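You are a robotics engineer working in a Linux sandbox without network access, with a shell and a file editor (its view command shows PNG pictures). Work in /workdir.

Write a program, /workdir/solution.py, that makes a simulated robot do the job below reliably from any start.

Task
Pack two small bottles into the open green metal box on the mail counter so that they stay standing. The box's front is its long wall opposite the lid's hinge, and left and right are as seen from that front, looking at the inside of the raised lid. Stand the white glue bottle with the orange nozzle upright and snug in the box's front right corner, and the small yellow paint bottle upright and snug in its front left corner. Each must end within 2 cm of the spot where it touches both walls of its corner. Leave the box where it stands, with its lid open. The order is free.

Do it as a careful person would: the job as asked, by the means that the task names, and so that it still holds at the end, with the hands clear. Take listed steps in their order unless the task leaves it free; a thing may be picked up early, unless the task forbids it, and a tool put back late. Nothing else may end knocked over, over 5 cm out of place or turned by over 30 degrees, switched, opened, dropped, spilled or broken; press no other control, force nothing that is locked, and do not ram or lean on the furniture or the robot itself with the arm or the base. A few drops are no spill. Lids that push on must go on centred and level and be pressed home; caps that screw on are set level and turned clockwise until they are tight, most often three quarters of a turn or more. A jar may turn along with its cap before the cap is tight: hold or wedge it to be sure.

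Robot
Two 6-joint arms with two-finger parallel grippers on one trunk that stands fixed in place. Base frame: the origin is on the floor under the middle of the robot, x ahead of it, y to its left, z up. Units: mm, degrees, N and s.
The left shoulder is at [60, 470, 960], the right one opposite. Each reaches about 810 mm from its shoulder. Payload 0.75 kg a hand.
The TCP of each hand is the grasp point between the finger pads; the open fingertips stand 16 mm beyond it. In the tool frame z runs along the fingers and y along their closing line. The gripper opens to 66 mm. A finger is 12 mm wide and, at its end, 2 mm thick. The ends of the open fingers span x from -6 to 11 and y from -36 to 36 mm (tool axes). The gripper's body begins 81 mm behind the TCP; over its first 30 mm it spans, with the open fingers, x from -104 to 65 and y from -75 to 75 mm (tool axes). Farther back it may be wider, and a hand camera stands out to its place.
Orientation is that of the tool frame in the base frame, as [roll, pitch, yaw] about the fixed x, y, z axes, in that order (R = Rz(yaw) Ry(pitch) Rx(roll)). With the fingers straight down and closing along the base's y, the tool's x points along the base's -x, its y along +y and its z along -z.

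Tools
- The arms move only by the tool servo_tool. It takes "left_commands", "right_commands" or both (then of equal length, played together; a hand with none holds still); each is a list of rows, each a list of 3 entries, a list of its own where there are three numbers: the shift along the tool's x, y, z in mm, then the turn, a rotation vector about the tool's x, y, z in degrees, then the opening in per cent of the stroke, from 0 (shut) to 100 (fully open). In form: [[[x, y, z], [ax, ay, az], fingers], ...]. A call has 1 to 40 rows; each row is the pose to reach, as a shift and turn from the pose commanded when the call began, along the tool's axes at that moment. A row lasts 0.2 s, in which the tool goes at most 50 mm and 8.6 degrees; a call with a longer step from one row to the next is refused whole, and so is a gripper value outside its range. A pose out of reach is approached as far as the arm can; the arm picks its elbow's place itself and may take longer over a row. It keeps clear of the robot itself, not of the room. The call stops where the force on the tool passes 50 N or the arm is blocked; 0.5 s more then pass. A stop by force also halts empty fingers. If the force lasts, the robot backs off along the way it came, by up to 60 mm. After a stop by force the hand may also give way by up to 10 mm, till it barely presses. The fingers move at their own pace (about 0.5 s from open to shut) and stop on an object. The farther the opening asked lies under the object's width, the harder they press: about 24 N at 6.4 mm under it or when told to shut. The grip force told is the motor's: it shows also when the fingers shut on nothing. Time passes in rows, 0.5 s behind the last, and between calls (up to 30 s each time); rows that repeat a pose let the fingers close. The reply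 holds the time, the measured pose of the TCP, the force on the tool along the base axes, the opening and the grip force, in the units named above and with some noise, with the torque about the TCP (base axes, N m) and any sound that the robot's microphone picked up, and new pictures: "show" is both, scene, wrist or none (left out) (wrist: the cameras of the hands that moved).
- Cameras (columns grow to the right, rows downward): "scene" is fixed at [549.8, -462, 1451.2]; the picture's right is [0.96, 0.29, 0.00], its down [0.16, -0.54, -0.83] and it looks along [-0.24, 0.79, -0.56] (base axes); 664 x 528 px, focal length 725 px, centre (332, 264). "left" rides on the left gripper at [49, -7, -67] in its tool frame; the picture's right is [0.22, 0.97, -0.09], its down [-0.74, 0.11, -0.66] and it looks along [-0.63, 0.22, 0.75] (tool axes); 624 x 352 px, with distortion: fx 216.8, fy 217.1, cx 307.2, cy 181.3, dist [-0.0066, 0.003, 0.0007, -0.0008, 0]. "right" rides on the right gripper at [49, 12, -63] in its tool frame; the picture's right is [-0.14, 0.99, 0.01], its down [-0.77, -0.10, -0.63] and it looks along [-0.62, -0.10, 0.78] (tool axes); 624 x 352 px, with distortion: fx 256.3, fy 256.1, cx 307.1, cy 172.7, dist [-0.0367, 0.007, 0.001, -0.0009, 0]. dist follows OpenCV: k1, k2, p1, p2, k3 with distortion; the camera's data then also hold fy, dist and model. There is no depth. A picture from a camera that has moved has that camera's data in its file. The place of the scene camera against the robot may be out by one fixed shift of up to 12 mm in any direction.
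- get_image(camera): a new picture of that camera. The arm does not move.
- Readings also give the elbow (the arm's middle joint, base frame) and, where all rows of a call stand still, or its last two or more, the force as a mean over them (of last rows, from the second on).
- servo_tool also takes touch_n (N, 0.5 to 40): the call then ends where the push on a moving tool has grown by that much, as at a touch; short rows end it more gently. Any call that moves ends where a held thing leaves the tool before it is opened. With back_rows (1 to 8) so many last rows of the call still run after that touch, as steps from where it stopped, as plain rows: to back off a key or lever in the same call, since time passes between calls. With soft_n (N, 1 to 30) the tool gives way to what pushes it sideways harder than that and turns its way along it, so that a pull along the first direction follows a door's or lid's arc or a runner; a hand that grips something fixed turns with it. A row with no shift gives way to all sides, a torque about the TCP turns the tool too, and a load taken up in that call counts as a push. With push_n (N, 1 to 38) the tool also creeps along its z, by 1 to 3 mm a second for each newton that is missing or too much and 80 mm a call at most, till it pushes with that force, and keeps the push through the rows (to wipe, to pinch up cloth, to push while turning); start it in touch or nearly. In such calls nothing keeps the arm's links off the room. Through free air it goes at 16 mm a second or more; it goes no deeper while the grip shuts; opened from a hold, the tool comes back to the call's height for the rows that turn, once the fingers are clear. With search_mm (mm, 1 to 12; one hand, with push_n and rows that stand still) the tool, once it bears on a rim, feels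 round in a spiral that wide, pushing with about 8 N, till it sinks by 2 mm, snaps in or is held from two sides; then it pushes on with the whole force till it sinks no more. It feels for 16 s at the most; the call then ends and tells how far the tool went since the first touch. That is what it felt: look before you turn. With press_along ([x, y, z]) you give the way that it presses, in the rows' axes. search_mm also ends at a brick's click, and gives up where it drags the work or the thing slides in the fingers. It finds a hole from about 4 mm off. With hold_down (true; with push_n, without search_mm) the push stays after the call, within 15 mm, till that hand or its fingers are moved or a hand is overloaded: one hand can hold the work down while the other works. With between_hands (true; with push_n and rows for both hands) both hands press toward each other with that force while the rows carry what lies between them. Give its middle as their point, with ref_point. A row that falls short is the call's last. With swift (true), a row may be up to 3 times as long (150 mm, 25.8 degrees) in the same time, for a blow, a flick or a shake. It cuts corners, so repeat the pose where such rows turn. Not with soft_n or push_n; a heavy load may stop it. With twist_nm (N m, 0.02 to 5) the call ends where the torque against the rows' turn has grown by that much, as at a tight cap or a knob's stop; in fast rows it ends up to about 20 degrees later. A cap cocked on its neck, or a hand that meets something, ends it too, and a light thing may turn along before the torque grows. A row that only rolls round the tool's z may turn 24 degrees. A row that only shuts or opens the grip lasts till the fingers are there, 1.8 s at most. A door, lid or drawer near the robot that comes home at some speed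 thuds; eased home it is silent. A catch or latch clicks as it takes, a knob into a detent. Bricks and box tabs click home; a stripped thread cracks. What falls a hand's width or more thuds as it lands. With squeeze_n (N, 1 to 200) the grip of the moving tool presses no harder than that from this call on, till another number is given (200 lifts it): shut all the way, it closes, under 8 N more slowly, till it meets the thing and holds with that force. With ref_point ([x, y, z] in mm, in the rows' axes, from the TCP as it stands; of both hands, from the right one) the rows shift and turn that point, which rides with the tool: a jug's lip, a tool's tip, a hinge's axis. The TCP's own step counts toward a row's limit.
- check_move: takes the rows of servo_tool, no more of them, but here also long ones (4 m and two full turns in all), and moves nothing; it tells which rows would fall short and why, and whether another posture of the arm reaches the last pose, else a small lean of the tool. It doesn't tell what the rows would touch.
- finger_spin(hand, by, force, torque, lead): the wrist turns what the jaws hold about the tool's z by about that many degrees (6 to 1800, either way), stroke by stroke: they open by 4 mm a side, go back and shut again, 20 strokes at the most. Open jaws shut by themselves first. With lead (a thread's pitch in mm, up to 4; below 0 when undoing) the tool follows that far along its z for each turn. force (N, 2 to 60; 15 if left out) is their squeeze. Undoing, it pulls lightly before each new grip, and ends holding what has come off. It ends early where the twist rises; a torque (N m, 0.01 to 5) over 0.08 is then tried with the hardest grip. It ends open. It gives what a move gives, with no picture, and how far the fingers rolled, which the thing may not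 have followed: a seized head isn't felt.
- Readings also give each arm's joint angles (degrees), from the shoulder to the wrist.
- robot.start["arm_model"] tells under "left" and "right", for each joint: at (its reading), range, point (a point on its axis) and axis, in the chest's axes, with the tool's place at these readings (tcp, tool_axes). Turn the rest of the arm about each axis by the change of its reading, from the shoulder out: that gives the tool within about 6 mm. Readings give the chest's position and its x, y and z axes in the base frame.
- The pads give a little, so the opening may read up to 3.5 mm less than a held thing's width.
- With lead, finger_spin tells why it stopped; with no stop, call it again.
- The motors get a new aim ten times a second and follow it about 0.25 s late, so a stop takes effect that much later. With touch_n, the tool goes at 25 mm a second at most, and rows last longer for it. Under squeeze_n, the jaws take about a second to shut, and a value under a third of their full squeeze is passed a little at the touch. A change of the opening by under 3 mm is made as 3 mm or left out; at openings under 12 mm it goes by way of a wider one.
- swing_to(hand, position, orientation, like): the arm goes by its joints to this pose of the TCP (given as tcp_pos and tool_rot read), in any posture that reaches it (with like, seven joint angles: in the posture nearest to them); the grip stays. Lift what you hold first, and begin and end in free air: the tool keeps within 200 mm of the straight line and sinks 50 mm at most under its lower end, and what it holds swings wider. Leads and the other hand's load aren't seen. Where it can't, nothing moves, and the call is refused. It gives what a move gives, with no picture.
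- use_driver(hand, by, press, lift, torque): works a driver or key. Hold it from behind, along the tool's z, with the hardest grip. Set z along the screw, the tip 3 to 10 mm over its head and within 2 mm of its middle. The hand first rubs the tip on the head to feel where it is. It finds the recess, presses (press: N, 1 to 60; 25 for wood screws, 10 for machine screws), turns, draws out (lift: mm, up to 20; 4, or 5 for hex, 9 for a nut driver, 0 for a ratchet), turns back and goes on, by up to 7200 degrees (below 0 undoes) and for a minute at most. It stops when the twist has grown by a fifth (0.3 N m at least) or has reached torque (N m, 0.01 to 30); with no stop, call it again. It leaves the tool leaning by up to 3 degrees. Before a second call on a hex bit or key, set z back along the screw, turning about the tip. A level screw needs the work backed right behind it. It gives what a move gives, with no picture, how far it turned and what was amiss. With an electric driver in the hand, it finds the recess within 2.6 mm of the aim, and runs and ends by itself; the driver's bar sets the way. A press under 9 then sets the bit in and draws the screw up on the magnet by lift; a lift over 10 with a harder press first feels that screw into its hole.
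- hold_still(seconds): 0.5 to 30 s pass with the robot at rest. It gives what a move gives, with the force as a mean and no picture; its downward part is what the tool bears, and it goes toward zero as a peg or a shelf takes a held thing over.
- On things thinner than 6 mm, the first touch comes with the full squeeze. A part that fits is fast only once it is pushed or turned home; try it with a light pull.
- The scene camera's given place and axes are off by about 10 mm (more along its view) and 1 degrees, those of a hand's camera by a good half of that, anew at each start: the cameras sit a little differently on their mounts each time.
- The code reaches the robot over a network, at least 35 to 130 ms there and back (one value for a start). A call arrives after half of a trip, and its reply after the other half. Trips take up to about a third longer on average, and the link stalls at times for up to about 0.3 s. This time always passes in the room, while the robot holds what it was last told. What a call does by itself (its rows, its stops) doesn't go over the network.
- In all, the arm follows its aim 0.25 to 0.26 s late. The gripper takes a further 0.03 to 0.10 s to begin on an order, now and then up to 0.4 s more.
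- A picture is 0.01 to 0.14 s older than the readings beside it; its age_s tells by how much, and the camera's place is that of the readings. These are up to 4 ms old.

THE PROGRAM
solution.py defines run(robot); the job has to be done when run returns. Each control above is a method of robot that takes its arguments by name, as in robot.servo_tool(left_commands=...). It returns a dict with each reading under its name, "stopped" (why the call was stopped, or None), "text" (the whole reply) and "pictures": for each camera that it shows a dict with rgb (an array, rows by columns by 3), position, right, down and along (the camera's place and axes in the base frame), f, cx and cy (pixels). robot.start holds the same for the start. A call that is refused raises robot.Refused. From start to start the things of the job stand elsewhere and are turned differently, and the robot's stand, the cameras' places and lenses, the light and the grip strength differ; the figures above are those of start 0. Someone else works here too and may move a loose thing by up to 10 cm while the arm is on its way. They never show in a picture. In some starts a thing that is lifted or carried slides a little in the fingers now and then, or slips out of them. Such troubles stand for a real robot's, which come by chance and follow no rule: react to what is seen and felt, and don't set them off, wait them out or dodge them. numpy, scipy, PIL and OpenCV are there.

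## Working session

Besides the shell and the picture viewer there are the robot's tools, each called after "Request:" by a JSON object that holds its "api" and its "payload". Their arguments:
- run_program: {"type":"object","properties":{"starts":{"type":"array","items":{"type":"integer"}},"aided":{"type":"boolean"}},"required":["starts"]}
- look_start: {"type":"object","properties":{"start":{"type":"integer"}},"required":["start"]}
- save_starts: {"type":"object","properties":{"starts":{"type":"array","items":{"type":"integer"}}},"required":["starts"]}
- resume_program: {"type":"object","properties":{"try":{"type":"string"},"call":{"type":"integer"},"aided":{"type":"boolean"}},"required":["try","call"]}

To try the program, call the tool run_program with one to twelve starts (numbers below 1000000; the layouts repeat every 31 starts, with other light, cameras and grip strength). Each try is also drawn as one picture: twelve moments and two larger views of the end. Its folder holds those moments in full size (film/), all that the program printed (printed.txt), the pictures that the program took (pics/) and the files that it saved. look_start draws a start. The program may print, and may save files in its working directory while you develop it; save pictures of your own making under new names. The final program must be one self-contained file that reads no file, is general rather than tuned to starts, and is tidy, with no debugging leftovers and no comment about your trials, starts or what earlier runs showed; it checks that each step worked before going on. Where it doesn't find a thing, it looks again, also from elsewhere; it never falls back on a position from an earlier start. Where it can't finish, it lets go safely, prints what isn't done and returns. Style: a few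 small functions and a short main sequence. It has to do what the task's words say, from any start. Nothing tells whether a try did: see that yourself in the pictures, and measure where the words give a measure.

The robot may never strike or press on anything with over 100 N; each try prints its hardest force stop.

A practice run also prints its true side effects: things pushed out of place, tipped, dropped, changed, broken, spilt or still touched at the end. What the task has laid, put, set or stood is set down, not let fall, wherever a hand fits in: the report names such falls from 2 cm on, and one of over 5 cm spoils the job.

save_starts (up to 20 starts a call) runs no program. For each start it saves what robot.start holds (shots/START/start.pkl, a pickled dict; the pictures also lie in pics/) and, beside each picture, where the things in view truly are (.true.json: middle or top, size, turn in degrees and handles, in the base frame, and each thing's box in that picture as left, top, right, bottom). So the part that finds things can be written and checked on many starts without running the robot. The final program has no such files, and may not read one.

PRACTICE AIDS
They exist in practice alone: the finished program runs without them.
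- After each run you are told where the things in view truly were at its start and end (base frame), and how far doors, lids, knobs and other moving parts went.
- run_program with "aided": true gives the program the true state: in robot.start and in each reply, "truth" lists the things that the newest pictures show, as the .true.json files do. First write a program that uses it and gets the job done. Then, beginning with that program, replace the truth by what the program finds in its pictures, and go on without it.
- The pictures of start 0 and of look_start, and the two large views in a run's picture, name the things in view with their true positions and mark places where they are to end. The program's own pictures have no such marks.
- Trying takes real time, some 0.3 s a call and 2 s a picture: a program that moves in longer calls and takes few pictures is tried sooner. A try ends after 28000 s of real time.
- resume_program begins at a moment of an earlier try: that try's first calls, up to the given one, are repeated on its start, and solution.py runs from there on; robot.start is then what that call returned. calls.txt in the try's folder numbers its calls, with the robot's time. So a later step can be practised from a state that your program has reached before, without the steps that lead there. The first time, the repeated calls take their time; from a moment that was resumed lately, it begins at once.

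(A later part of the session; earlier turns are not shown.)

```bash
cd /workdir && cat parts/e_main.py
```

```text
# ---------------------------------------------------------------- looking

WITHIN_REACH = np.array([550.0, 0.0, 860.0])    # where the search begins: ahead, at about a counter's height


class Job:
    """The robot, the arm that is at work, and what is known of the things."""

    def __init__(self, robot):
        self.robot = robot
        self.arms = {hand: Arm(robot, hand) for hand in SHOULDER}
        self.arm = self.arms["left"]
        self.bottles = the_bottles()
        self.box = None
        self.scene_pose = None

    def others(self, bottle):
        return [other for other in self.bottles if other is not bottle and other.pose is not None]

    def view(self, camera):
        return View(self.robot.get_image(camera=camera)["pictures"][camera])


def box_from_afar(job):
    """A new view from the fixed camera, and the box in it or None."""
    view = job.view("scene")
    return view, find_box(view, box_guesses(view, WITHIN_REACH[2]), [20, 20, 20, 1, 1, 6])


def scene_views(job):
    """A new view from the fixed camera, in which the box is followed; none if that camera never found it."""
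    if job.scene_pose is None:
        return []
    view = job.view("scene")
    view.pose = job.scene_pose
    in_place, _ = refine([view], BOX_MODEL, job.box, np.zeros(6), [3])
    guesses = [job.box, *box_guesses(view, place(job.box)[2])[:4]]
    moved = find_box(view, guesses, [20, 20, 0, 0, 0, 6], enough=1.2 * in_place + 50)
    if moved is not None:
        job.box = moved
    return [view]


def hand_view(job, load=None):
    """A new view from the working hand; what it shows of the box tells where the hand truly is."""
    arm, view = job.arm, job.view(job.arm.hand)
    tool, joints = arm.pose(), arm.joints() + arm.offset
    view.pose = tool @ arm.mount
    view.cover(fingers_model(arm.read("finger_gap"), 70), tool)
    if load:
        view.cover(bottle_model(load), load.pose)

    def box_for(change):
        return tool @ inv(tool_for(arm.hand, joints + change)) @ job.box

    merit, change = fit([view], BOX_MODEL, box_for, [0.4, 0.5, 0.8, 0.8, 0.8, 0.8], (10, 7, 5, 3, 3))
    if merit > 45:
        arm.offset += change
    view.pose, view.clear[:] = arm.pose() @ arm.mount, 1
    return view


def inspect_box(job, targets):
    """Look at the box from above, finding the camera's seat on the way; returns the box as the hand sees it."""
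    arm = job.arm
    for target in targets:
        go_high(arm, viewpoint(arm, target))
        view, gap = job.view(arm.hand), arm.read("finger_gap")
        tool = find_tool(view, arm.pose(), gap)
        if tool is None:
            continue
        mount = inv(tool) @ view.pose
        view.cover(fingers_model(gap, 70), tool)
        view.pose = arm.pose() @ mount
        box = find_box(view, box_guesses(view, target[2]), [20, 20, 20, 4, 4, 6], enough=110)
        if box is not None:
            arm.mount = mount
            return box
    raise Mishap(f"the {arm.hand} hand's camera does not find the box")


def align_arm(job, seen):
    """Work out the joints' errors from where the hand saw the box."""
    arm = job.arm
    arm.offset = joints_for(arm.hand, job.box @ inv(seen) @ arm.pose()) - arm.joints()


def round_about(point):
    return [point + step * Y for step in (0, -120, 120, -300, 300)]


def settled(bottle, pose):
    """The pose of a free bottle, with a slight seeming lean taken out."""
    if lean(pose) > UPRIGHT:
        return pose
    return shift(place(pose @ shift(bottle.mark * Z)) - bottle.mark * Z)


def note_bottles(job, views, enough=0.45):
    """Search the views for both bottles; returns those that show."""
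    found = []
    for bottle in job.bottles:
        poses = poses_on_counter(views, job.box, bottle)
        pose = find_bottle(views, job.box, bottle, poses, [10, 10, 1.5, 2, 2, 10], enough)
        if pose is not None:
            bottle.pose = settled(bottle, pose)
            found.append(bottle)
    return found


def survey(job):
    """Measure the box, its turn by the fixed camera and its place by the left hand's, and note the bottles."""
    for arm in job.arms.values():
        park(arm)
    scene, from_afar = box_from_afar(job)
    seen = inspect_box(job, round_about(WITHIN_REACH if from_afar is None else place(from_afar)))
    if from_afar is None:
        scene, from_afar = box_from_afar(job)
    tool, yaw = job.arm.pose(), rotation_vector(seen if from_afar is None else from_afar)[2]
    job.box = shift(place(tool)) @ turn(Z, yaw) @ shift(-place(inv(seen) @ tool))
    align_arm(job, seen)
    if from_afar is not None:
        job.scene_pose = scene.pose = job.box @ inv(from_afar) @ scene.pose
        note_bottles(job, [scene])


def corner_miss(job, bottle):
    """How far the bottle stands from where it touches both walls; infinite if it doesn't stand."""
    if lean(bottle.pose) > UPRIGHT:
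        return np.inf
    return norm((place(bottle.pose) - place(job.box @ corner_spot(bottle, 0)))[:2])


def clear_at_a_glance(job, bottle, views):
    """Whether the views show the bottle well, standing either right in its corner or far from it."""
    if bottle not in note_bottles(job, views, enough=0.65):
        return False
    miss = corner_miss(job, bottle)
    return miss < 12 or 40 < miss < np.inf


def locate(job, bottle, doubtful):
    """Find the bottle, if need be from above and from several places; returns the views that show it."""
    views = [*scene_views(job), hand_view(job)]
    if clear_at_a_glance(job, bottle, views) and not doubtful:
        return views
    targets = round_about(place(job.box))[:4]
    if bottle.pose is not None:
        targets.insert(0, np.r_[place(bottle.pose @ shift(60 * Z))[:2], place(job.box)[2]])
    for target in targets:
        use(job, job.arms["left" if target[1] > 0 else "right"])
        go_high(job.arm, viewpoint(job.arm, target))
        views = [*scene_views(job), hand_view(job)]
        if bottle in note_bottles(job, views):
            return views
    raise Impasse(f"the {bottle.name} is nowhere to be seen")


def check_unmoved(job):
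    """Look again, since a thing may have been moved while the hand was on its way; returns the bottles that show."""
    expected = {bottle: place(bottle.pose) for bottle in job.bottles if bottle.pose is not None}
    found = note_bottles(job, [*scene_views(job), hand_view(job)], enough=0.65)
    for bottle, point in expected.items():
        if norm(place(bottle.pose) - point) > 25:
            raise Mishap(f"the {bottle.name} has been moved")
    return found


def look_closely(job, bottle):
    """Measure the bottle before the fingers; returns whether enough of it shows for that."""
    pose = find_bottle([hand_view(job)], job.box, bottle, poses_near(bottle), [8, 8, 5, 3, 3, 6], enough=0.3)
    if pose is not None:
        bottle.pose = settled(bottle, pose)
    return pose is not None


def check_hold(job, bottle):
    """Measure how the bottle sits in the fingers, in which it may have slid or swung."""
    arm = job.arm
    bottle.pose = arm.pose() @ inv(arm.hold)
    if not arm.holds():
        raise Mishap(f"the {bottle.name} has left the fingers")
    view = hand_view(job, load=bottle)
    bottle.pose = arm.pose() @ inv(arm.hold)
    poses = poses_in_fingers(bottle, arm.pose() @ shift(PAD))
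    pose = find_bottle([view], job.box, bottle, poses, [5, 5, 5, 4, 4, 4], enough=0.3)
    if pose is not None:
        arm.hold = inv(pose) @ arm.pose()


# ---------------------------------------------------------------- handling

def go_high(arm, goal):
    """Go to a pose above the things: first straight up, then across."""
    arm.step(raised(arm.hand, arm.pose(), place(goal)[2] - 40), pace=30)
    arm.swing(goal)


def park(arm):
    point = SHOULDER[arm.hand] * [1, 1.15, 1] + [200, 0, 180]
    if norm(place(arm.pose()) - point) > 30:
        go_high(arm, shift(point) @ pointing(heading_to(arm.hand, point), 5))


def use(job, arm):
    """Put that arm to work, with the other out of its way."""
    if job.arm is not arm:
        park(job.arm)
        job.arm = arm
    if arm.mount is None:
        align_arm(job, inspect_box(job, round_about(place(job.box))))


def cross_to(job, goal, spheres, pace, load=None):
    """Rise and go across till the tool is above the goal."""
    for corner in route(job, goal, spheres, load):
        job.arm.move(corner, pace, within=6)


def check_gap(arm, bottle, hold):
    if not 0.8 < arm.read("finger_gap") / width_at(bottle, hold) < 1.2:
        raise Mishap(f"the fingers do not sit well on the {bottle.name}")


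def pick_up(job, bottle, hold):
    """Guide the fingers round the bottle by sight, pinch and lift it."""
    arm = job.arm
    arm.opening, arm.hold = opening_for(bottle, hold), None
    before = approach_start(job, bottle, best_grasp(job, bottle, bottle.pose, hold, stay=False))
    cross_to(job, before, hand_spheres(arm.opening), pace=30)
    arm.move(before, pace=20, within=8)
    seen = bottle in check_unmoved(job)
    for back in (CLOSE_UP, 0, 0):
        seen |= look_closely(job, bottle)
        if not seen:
            raise Mishap(f"the {bottle.name} is not where it was")
        goal = best_grasp(job, bottle, bottle.pose, hold) @ shift(-back * Z)
        if norm(place(goal) - place(arm.pose())) > 2:
            arm.move(goal, within=4 if back else 1.5)
    arm.set_fingers(0)
    check_gap(arm, bottle, hold)
    in_tool = inv(arm.pose()) @ bottle.pose
    arm.hold = inv(shift(-place(in_tool @ hold @ shift(PAD))[1] * Y) @ in_tool)
    arm.step(raised(arm.hand, arm.pose(), place(arm.pose())[2] + 20 + lean(bottle.pose) / 3), pace=12)
    check_hold(job, bottle)
    check_gap(arm, bottle, hold)


def carry(job, bottle, spot):
    """Bring the held bottle to just above the spot, coming down well clear of the box's walls."""
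    arm, entry = job.arm, entry_for(bottle, spot)

    def over(where, height, stay=True):
        return shift(height * Z + place(job.box @ where) - place(job.box @ spot)) \
            @ best_grasp(job, bottle, job.box @ spot, arm.hold, stay)

    for stay in (False, True):
        cross_to(job, over(entry, 20, stay), loaded_spheres(bottle, arm.hold), pace=18, load=bottle)
        scene_views(job)
        check_hold(job, bottle)
    arm.move(over(entry, 14), within=5)
    check_hold(job, bottle)
    arm.move(over(spot, 7), pace=6)


def let_go(arm, bottle):
    """Set the bottle down if it was lifted, open the fingers and back away."""
    if arm.hold is not None:
        if arm.holds():
            with suppress(Mishap):
                arm.lower()
        bottle.slipped = not arm.holds()
    arm.set_fingers(max(arm.read("finger_gap"), 20) + 24)
    arm.step(raised(arm.hand, arm.pose() @ shift(-40 * Z), place(arm.pose())[2] + 70), pace=14)


def transfer(job, bottle, views):
    """Take the bottle to its corner, or to a spot from which the other hand or another hold can."""
    arm, hold, spots = plan_transfer(job, bottle, views)
    use(job, arm)
    for other in job.others(bottle):
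        other.packed = False    # it may get knocked, so it will be looked at again
    try:
        bottle.failed.append((arm, hold))
        pick_up(job, bottle, hold)
        bottle.failed.clear()
        for spot in spots:
            try:
                return carry(job, bottle, spot)
            except Mishap:
                check_hold(job, bottle)
    finally:
        if arm.opening == 0:
            let_go(arm, bottle)


# ---------------------------------------------------------------- the job

SNUG = 16.5     # a bottle that is seen nearer than this to its spot is left there


def pack(job, bottle):
    """Move the bottle till it has been set down, and the cameras show it snug, in its corner."""
    doubtful = False
    for tries_left in range(6, -1, -1):
        try:
            views = locate(job, bottle, doubtful)
            bottle.packed = corner_miss(job, bottle) < SNUG and not bottle.slipped
            if bottle.packed or not tries_left:
                return
            transfer(job, bottle, views)
            doubtful = False
        except Mishap as mishap:
            print(f"Setback with the {bottle.name}: {mishap}")
            if doubtful and isinstance(mishap, Impasse):
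                return
            doubtful = not doubtful     # look another way than before


def run(robot):
    job = Job(robot)
    try:
        survey(job)
        for bottle in 3 * job.bottles + job.bottles[:1]:    # one may be in the other's way, or get knocked by it
            if not bottle.packed:
                pack(job, bottle)
        park(job.arm)
    except Mishap as mishap:
        print(f"Stopped: {mishap}")
    for bottle in job.bottles:
        if not bottle.packed:
            print(f"Not done: the {bottle.name} is not seen standing in its corner.")
```

```bash
cd /workdir && cat dev/spy.py dev/drop.py dev/summ.py dev/z.py dev/ed.py 2>/dev/null | head -220; ls runs | tail -12
```

```text
# ---- dev logging
import pickle, traceback, time
_L=[]; _T={}; _out=[]; _S=[]; _state={}
def _p(*a): _out.append(f"{_state.get('clock',0):6.1f} c{_state.get('n',0)} "+' '.join(str(x) for x in a))
def _r(v,d=0): return '['+' '.join(f'{x:.{d}f}' for x in np.ravel(v))+']'
class _Spy:
    def __init__(s,r): s.r=r; s.start=r.start; s.Refused=r.Refused; s.note(r.start)
    def note(s,x):
        _state['seen']=[t['name'] for t in x.get('truth',[])]
        for t in x.get('truth',[]): _T[t['name']]=t
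        if 'clock' in x: _state['clock']=x['clock']
    def __getattr__(s,n):
        def f(**k):
            _state['n']=_state.get('n',0)+1
            x=getattr(s.r,n)(**k); s.note(x)
            if x.get('stopped'): _p('STOP',x['stopped'])
            for l in x['text'].split('\n'):
                if 'sound' in l.lower() or 'heard' in l.lower(): _p('SOUND',l[:120])
            return x
        return f
_TN={'paint bottle':'acrylic paint bottle','glue bottle':'glue bottle'}
def _wrap(name,after):
    f=globals()[name]
    def g(*a,**k):
        try: r=f(*a,**k)
        except Mishap as m:
            if not getattr(m,'told',0): _p('MISHAP in',name,m); m.told=1
            raise
        after(r,*a,**k); return r
    globals()[name]=g
_bo=best_of
def best_of(results,enough):
    r=list(results); _S.append(max([x[0] for x in r],default=0)); return _bo(r,enough)
def _pic(v):
    if not hasattr(v,'kept'): v.kept={**v.lens,'rgb':cv2.imencode('.png',v.lens['rgb'])[1]}
    return v.kept
def _fb(r,views,box,b,poses,spread,enough):
    _L.append(dict(n=_state['n'],views=[(_pic(v),v.pose) for v in views],box=box,name=b.name,pose=r,before=b.pose,spread=spread,score=_S[-1],truth=dict(_T),tool=_state['job'].arm.pose(),gap=_state['job'].arm.read('finger_gap')))
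    if r is None: return _p('   see',b.name[:5],'NONE',f'{_S[-1]:.2f}',len(views))
    e=''
    if _TN[b.name] in _T and 'cash box inside' in _T:
        t=_T['cash box inside']; B=shift(np.array(t['top'])-FLOOR*Z)@turn(Z,t['yaw']+90)
        e='err'+_r(place(B@inv(box)@r@shift(b.height/2*Z))-_T[_TN[b.name]]['centre'])+f"tilt{_T[_TN[b.name]]['tilt']}"
    _p('   see',b.name[:5],_r(place(inv(box)@r)),f'L{lean(r):.0f} {_S[-1]:.2f}',len(views),e)
_wrap('find_bottle',_fb)
def _hs(h): return f'pad{_r(place(h@shift(PAD)))} tilt{180-lean(h):.0f}'
_wrap('plan_transfer',lambda r,job,b,*a:_p('PLAN',b.name,r[0].hand,_hs(r[1]),'to',_r(place(r[2][0]))))
_wrap('check_hold',lambda r,job,*a:_p('  hold',_hs(job.arm.hold),'gap',job.arm.read('finger_gap'),'off',_r(job.arm.offset,1)))
_wrap('align_arm',lambda r,job,*a:_p('align',job.arm.hand,_r(job.arm.offset,1),'box',_r(place(job.box)),_r(rotation_vector(job.box)[2:],1),f'n{_S[-1]:.0f} fingers{_S[-2]:.0f}'))
_wrap('corner_miss',lambda r,job,b:_p('miss',b.name,f'{r:.1f}'))
for _n in ('pick_up','carry','locate','look_closely','survey','best_grasp','route'): _wrap(_n,lambda *a,**k:0)
_sv=scene_views
def scene_views(job):
    b=job.box; v=_sv(job)
    if job.box is not b: _p('BOX MOVED',_r(place(inv(b)@job.box)))
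    return v
_st=Arm.step
def _step(s,goal,pace):
    m=_st(s,goal,pace); _state.get('ms',[]).append(m)
    if m>10: _p('    step',pace,_r(place(s.pose())-place(goal)),'F',_r(s.read('contact_force')))
    return m
Arm.step=_step
_mv=Arm.move
def _move(s,goal,pace=12.0,within=2.0):
    _state['ms']=[]
    try: _mv(s,goal,pace,within)
    finally: _p('     mv',within,*[f'{m:.1f}' for m in _state.pop('ms')],'at',_r(place(inv(_state['job'].box)@s.pose()@(inv(s.hold) if s.holds() and s.hold is not None else shift(PAD)))),'F',_r(s.read('contact_force')))
Arm.move=_move
_lw=Arm.lower; _fo=Arm.follow
def _follow(s,path):
    z=place(s.pose())[2]; _fo(s,path)
    if 'low' in _state: _state['low'].append(f"{z-place(s.pose())[2]:.1f}/{s.read('contact_force')[2]:.0f}N"+_xy(s))
def _xy(s): return '' if s.hold is None else _r(place(inv(_state['job'].box)@s.pose()@inv(s.hold))).replace(' ',',')
def _lower(s):
    _state['low']=['/'+_xy(s)]
    try: _lw(s)
    finally: _p('  lower',*_state.pop('low'))
Arm.lower=_lower; Arm.follow=_follow
_sf=Arm.set_fingers
def _set(s,o): _sf(s,o); _p('  fingers',round(o),'gap',s.read('finger_gap'),'at',_r(place(inv(_state['job'].box)@s.pose()@shift(PAD))),'q',_r(s.joints()))
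Arm.set_fingers=_set
_ji=Job.__init__
def _init(s,r): _ji(s,r); _state['job']=s
Job.__init__=_init
_run=run
def run(robot):
    try: _run(_Spy(robot))
    except Exception: _p(traceback.format_exc()); print('EXC',traceback.format_exc()[-300:])
    _p('end cpu',round(time.process_time()))
    open('out.txt','w').write('\n'.join(_out)+'\n'); pickle.dump(_L,open('log.pkl','wb'))


# ---- dev: let go on purpose once per bottle, to exercise the recovery
_rng=None; _dropped=set(); _ct=cross_to
def cross_to(job,goal,spheres,pace,load=None):
    global _rng
    if _rng is None: _rng=np.random.default_rng(int(abs(place(job.box)).sum()*10))
    if load and load.name not in _dropped and abs(place(inv(job.box)@goal)[1])<120:
        _dropped.add(load.name); arm=job.arm
        c=route(job,goal,spheres,load); path=line(arm.hand,*c,10)
        arm.move(c[0],pace,6); arm.move(path[int(_rng.uniform(0.25,1)*len(path))],pace,6)
        base=place(arm.pose()@inv(arm.hold)); inside=abs(apply(inv(job.box),base[None])[0,1])<95
        for k in range(40):
            a=_rng.uniform(-1,1)*(180 if inside else 100); ax=turn(Z,a)[:3,1]
            t=shift(base+5*Z)@turn(ax,22)@shift(-base)@arm.pose()
            if np.isfinite(strain(arm,line(arm.hand,arm.pose(),t,10))).all() and clearance(job.box,job.others(load),t[None],hand_spheres(50)).min()>10:
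                arm.step(t,10); break
        _p('MISHAP FORCED DROP at',_r(apply(inv(job.box),base[None])),'toward',round(a),k); arm.set_fingers(50); arm.set_fingers(0)
        raise Mishap('forced')
    return _ct(job,goal,spheres,pace,load)
import sys,glob,re
for d in sorted(glob.glob(f'/workdir/runs/{sys.argv[1]}_*'),key=lambda d:int(d.split('start')[1])):
    try: L=open(d+'/out.txt').read().split('\n')
    except: print(d,'no out'); continue
    print('==',d.split('/')[-1],L[-2].strip())
    o=[]
    for l in L:
        w=l.split(None,2)
        if len(w)<3: continue
        t=w[2]
        if t.startswith('PLAN'): o.append('\n  '+w[1]+' '+t[5:].replace(' bottle','').replace('pad[0 0 ','h['))
        elif t.startswith('hold'):
            h=re.match(r'hold pad(\[.*?\]) tilt(\S+)',t); x=h[1]+h[2]
            if not o or o[-1]!=x: o.append(x)
        elif t.startswith('miss'):
            v=float(t.split()[-1])
            if v<60: o.append(f'm{t[5]}{v:.0f}')
        elif t.startswith('lower'): o.append('low:'+','.join(x.split('/')[0] for x in t.split()[1:]))
        elif t.startswith(('MISHAP','STOP','SOUND','BOX','Trace')) or 'NONE' in t: o.append('<<'+w[1]+' '+t[:70]+'>>')
    print(' '.join(o).lstrip('\n'))
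from ed import *
A,B,C,D,M=['parts/'+x+'.py' for x in ('a_geom','b_vision','c_arm','d_plan','e_main')]
sub(D,'''stand_off, least_room=-4.0):
    """For each spin of the hold round the bottle, how awkward and tight the way in is.

    The spheres are a little larger than the hand, so as a last resort they may overlap a thing.
    """
''','''stand_off):
    """For each spin of the hold round the bottle, how awkward and tight the way in is."""
''')
sub(D,'room > least_room','room > LEAST_ROOM')
sub(D,'stand_off, -6)','stand_off)')
sub(D,'(room > -6)','(room > LEAST_ROOM)')
sub(D,'''WALL_GAP = 4.0
''','''WALL_GAP = 4.0
LEAST_ROOM = -6.0   # the spheres are larger than the hand, so as a last resort they may overlap a thing
''')
def sub(f,a,b):
    f='/workdir/'+f; s=open(f).read(); assert s.count(a)==1,(f,a,s.count(a)); open(f,'w').write(s.replace(a,b))
def between(f,a,b,new):
    f='/workdir/'+f; s=open(f).read(); i=s.index(a); j=s.index(b,i+1) if b else len(s); open(f,'w').write(s[:i]+new+s[j:])
028_start185
028_start186
029_start178
030_start178
031_start178
032_start178
033_start200
033_start201
033_start202
033_start203
033_start204
033_start205
```

```bash
cd /workdir; diff <(cat old/parts7/*.py) <(cat parts/*.py)
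```

```text
23a24,27
> class Impasse(Mishap):
>     """As things are seen now, there is no step to take."""
> 
> 
98a103,105
>     def skin(self):
>         return np.concatenate([z * Z + self.radius(z) * RING[::2] for z in np.linspace(5, self.height, 8)])
> 
535c542,543
<         for _ in range(3):
---
>         """Step to the goal and correct the miss; one that stays large means that something is in the way."""
>         for allowed in (25, 9, 7):
537c545
<             if miss > 25:
---
>             if miss > max(allowed, within):
553c561,562
<         self.command(self.joints()[None])
---
>         with suppress(Mishap):
>             self.command(self.joints()[None])
563a573
> LEAST_ROOM = -6.0   # the spheres are larger than the hand, so as a last resort they may overlap a thing
585c595
<     """The least room between the spheres and the counter, box and bottles, for each tool pose."""
---
>     """The room that each sphere has from the counter, box and bottles, for each tool pose."""
590c600
<     return (room - spheres[:, 3]).min(axis=-1)
---
>     return room - spheres[:, 3]
613c623
<     return min(width_at(bottle, hold) + 24, STROKE)
---
>     return min(width_at(bottle, hold) + (14 if lean(bottle.pose) > UPRIGHT else 24), STROKE)
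622c632
< def grasp_costs(job, arm, bottle, pose, hold, stand_off, least_room=0.0):
---
> def grasp_costs(job, arm, bottle, pose, hold, stand_off):
627c637
<     cost[near] = (strain(arm, tools[near]) + strain(arm, tools[near] @ shift(-stand_off * Z))) / 2
---
>     cost[near] = (strain(arm, tools[near]) + np.minimum(strain(arm, tools[near] @ shift(-stand_off * Z)), 60)) / 2
629,631c639,641
<     way_in = tools[reached][:, None] @ shift(np.outer(np.linspace(0, -stand_off, 7), Z))
<     room = clearance(job.box, job.others(bottle), way_in, hand_spheres(opening_for(bottle, hold))).min(axis=-1)
<     cost[reached] += np.where(room > least_room, (np.maximum(12 - room, 0) / 5)**2, np.inf)
---
>     way_in = tools[reached][:, None] @ shift(np.outer(np.arange(0, stand_off + 1, 13), -Z))
>     room = clearance(job.box, job.others(bottle), way_in, hand_spheres(opening_for(bottle, hold))).min(axis=(1, 2))
>     cost[reached] += np.where(room > LEAST_ROOM, (np.maximum(12 - room, 0) / 5)**2 - 15 * np.minimum(room, 0), np.inf)
638c648
<     The hold may be tilted a little where that gains reach.
---
>     Where that gains reach or room, the hold may be tilted a little and, if still to be taken, less deep.
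640,642c650,653
<     pivot, stand_off = (np.zeros(3), 0) if job.arm.holds() else (place(hold @ shift(PAD)), STAND_OFF)
<     leans = np.arange(-8, 9, 2)
<     holds = shift(pivot) @ turn(hold[:3, 1], leans) @ shift(-pivot) @ hold
---
>     held = job.arm.holds()
>     pivot, stand_off = (np.zeros(3), 0) if held else (place(hold @ shift(PAD)), STAND_OFF)
>     leans, backs = grid(np.arange(-8, 9, 2), [0] if held else [0, 2, 4]).T
>     holds = shift(pivot) @ turn(hold[:3, 1], leans) @ shift(-pivot) @ hold @ shift(np.outer(backs, -Z))
644,645c655,656
<     cost = np.concatenate([grasp_costs(job, job.arm, bottle, pose, each, stand_off, -2) + 1.5 * abs(angle)
<                            for each, angle in zip(holds, leans)])
---
>     cost = np.concatenate([grasp_costs(job, job.arm, bottle, pose, each, stand_off) + price
>                            for each, price in zip(holds, 1.5 * abs(leans) + 4 * backs)])
654,657c665,684
<     ways = grasp @ shift(np.linspace(grid([30, 20, 10, 0], [0], [-STAND_OFF]), -CLOSE_UP * Z, 6))
<     ways = ways[:, np.isfinite(strain(job.arm, ways[0]))]
<     room = clearance(job.box, job.others(bottle), ways, hand_spheres(job.arm.opening)).min(axis=0)
<     return ways[0, np.minimum(room, 25).argmax()]
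---
>     offsets = grid([30, 20, 10, 0, -25], [0, -25, 25], [-STAND_OFF])
>     ways = grasp @ shift(np.linspace(offsets, -CLOSE_UP * Z, 6))
>     room = clearance(job.box, job.others(bottle), ways, hand_spheres(job.arm.opening)).min(axis=(0, 2))
>     usable = np.isfinite(strain(job.arm, ways[0])) & (room > LEAST_ROOM)
>     if not usable.any():
>         raise Mishap(f"there is no way in to the {bottle.name}")
>     return ways[0, usable][(np.minimum(room, 25) - abs(offsets[:, 1]) / 2)[usable].argmax()]
> 
> 
> def entry_for(bottle, spot):
>     """Where a bottle comes down on its way to a spot: in the box, that is well clear of the walls."""
>     room = np.array([HALF_DEPTH, HALF_WIDTH, np.inf]) - WALL - bottle.radius() - 18
>     inside = (abs(place(spot)) < room + 20).all(axis=-1, keepdims=True)
>     return shift(inside * (np.clip(place(spot), -room, room) - place(spot))) @ spot
> 
> 
> def vacant(job, bottle, spots, gap):
>     """Whether the other bottle leaves that gap at the spots and at the ways down to them."""
>     skin = apply(job.box @ [spots, entry_for(bottle, spots)], bottle.skin())
>     return np.all([distance_to_bottle(other, skin).min(axis=(0, -1)) > gap for other in job.others(bottle)], axis=0)
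671,672c698
<     heights = np.linspace(5, bottle.height, 6)
<     skin = apply(job.box @ spots, np.concatenate([z * Z + bottle.radius(z) * RING[::2] for z in heights]))
---
>     skin = apply(job.box @ spots, bottle.skin())
676,678c702
<     for other in job.others(bottle):
<         free &= distance_to_bottle(other, skin).min(axis=1) > 25
<     return spots[free]
---
>     return spots[free & vacant(job, bottle, spots, gap=25)]
691a716,717
>     if not vacant(job, bottle, spots[0], gap=6):
>         raise Impasse(f"the corner for the {bottle.name} is not free")
709c735
<         raise Mishap(f"no grip on the {bottle.name} is in reach")
---
>         raise Impasse(f"no grip on the {bottle.name} is in reach")
724,725c750,755
<     """The two upper corners of the lowest way up, across and down to the goal that keeps well clear."""
<     hand, start = job.arm.hand, job.arm.pose()
---
>     """The two upper corners of the lowest way up, across and down to the goal that keeps well clear.
> 
>     A load is carried low: it needs no more room on the way than it has at the ends.
>     """
>     hand, start, things = job.arm.hand, job.arm.pose(), (job.box, job.others(load))
>     margin = np.minimum(clearance(*things, np.array([start, goal]), spheres).min(axis=0) - 1.5, 20) if load else 40
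728,729c758
<         room = clearance(job.box, job.others(load), line(hand, *corners, pace=8), spheres).min()
<         if room > (20 if load else 40):
---
>         if (clearance(*things, line(hand, *corners, pace=8), spheres) > margin).all():
898c927
<     raise Mishap(f"the {bottle.name} is nowhere to be seen")
---
>     raise Impasse(f"the {bottle.name} is nowhere to be seen")
986c1015
<     arm.step(raised(arm.hand, arm.pose(), place(arm.pose())[2] + 20 + lean(bottle.pose)), pace=12)
---
>     arm.step(raised(arm.hand, arm.pose(), place(arm.pose())[2] + 20 + lean(bottle.pose) / 3), pace=12)
993,996c1022
<     arm = job.arm
<     room = np.array([HALF_DEPTH, HALF_WIDTH, np.inf]) - WALL - bottle.radius() - 18
<     inside = (abs(place(spot)) < room + 20).all()
<     entry = shift(inside * (np.clip(place(spot), -room, room) - place(spot))) @ spot
---
>     arm, entry = job.arm, entry_for(bottle, spot)
1025a1052,1053
>     for other in job.others(bottle):
>         other.packed = False    # it may get knocked, so it will be looked at again
1047,1048c1075,1076
<     doubtful = bottle.packed = False
<     for tries_left in range(7, -1, -1):
---
>     doubtful = False
>     for tries_left in range(6, -1, -1):
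1057a1086,1087
>             if doubtful and isinstance(mishap, Impasse):
>                 return
1065,1066c1095,1097
<         for bottle in 2 * job.bottles:      # the second round makes sure that each still stands
<             pack(job, bottle)
---
>         for bottle in 3 * job.bottles + job.bottles[:1]:    # one may be in the other's way, or get knocked by it
>             if not bottle.packed:
>                 pack(job, bottle)
```

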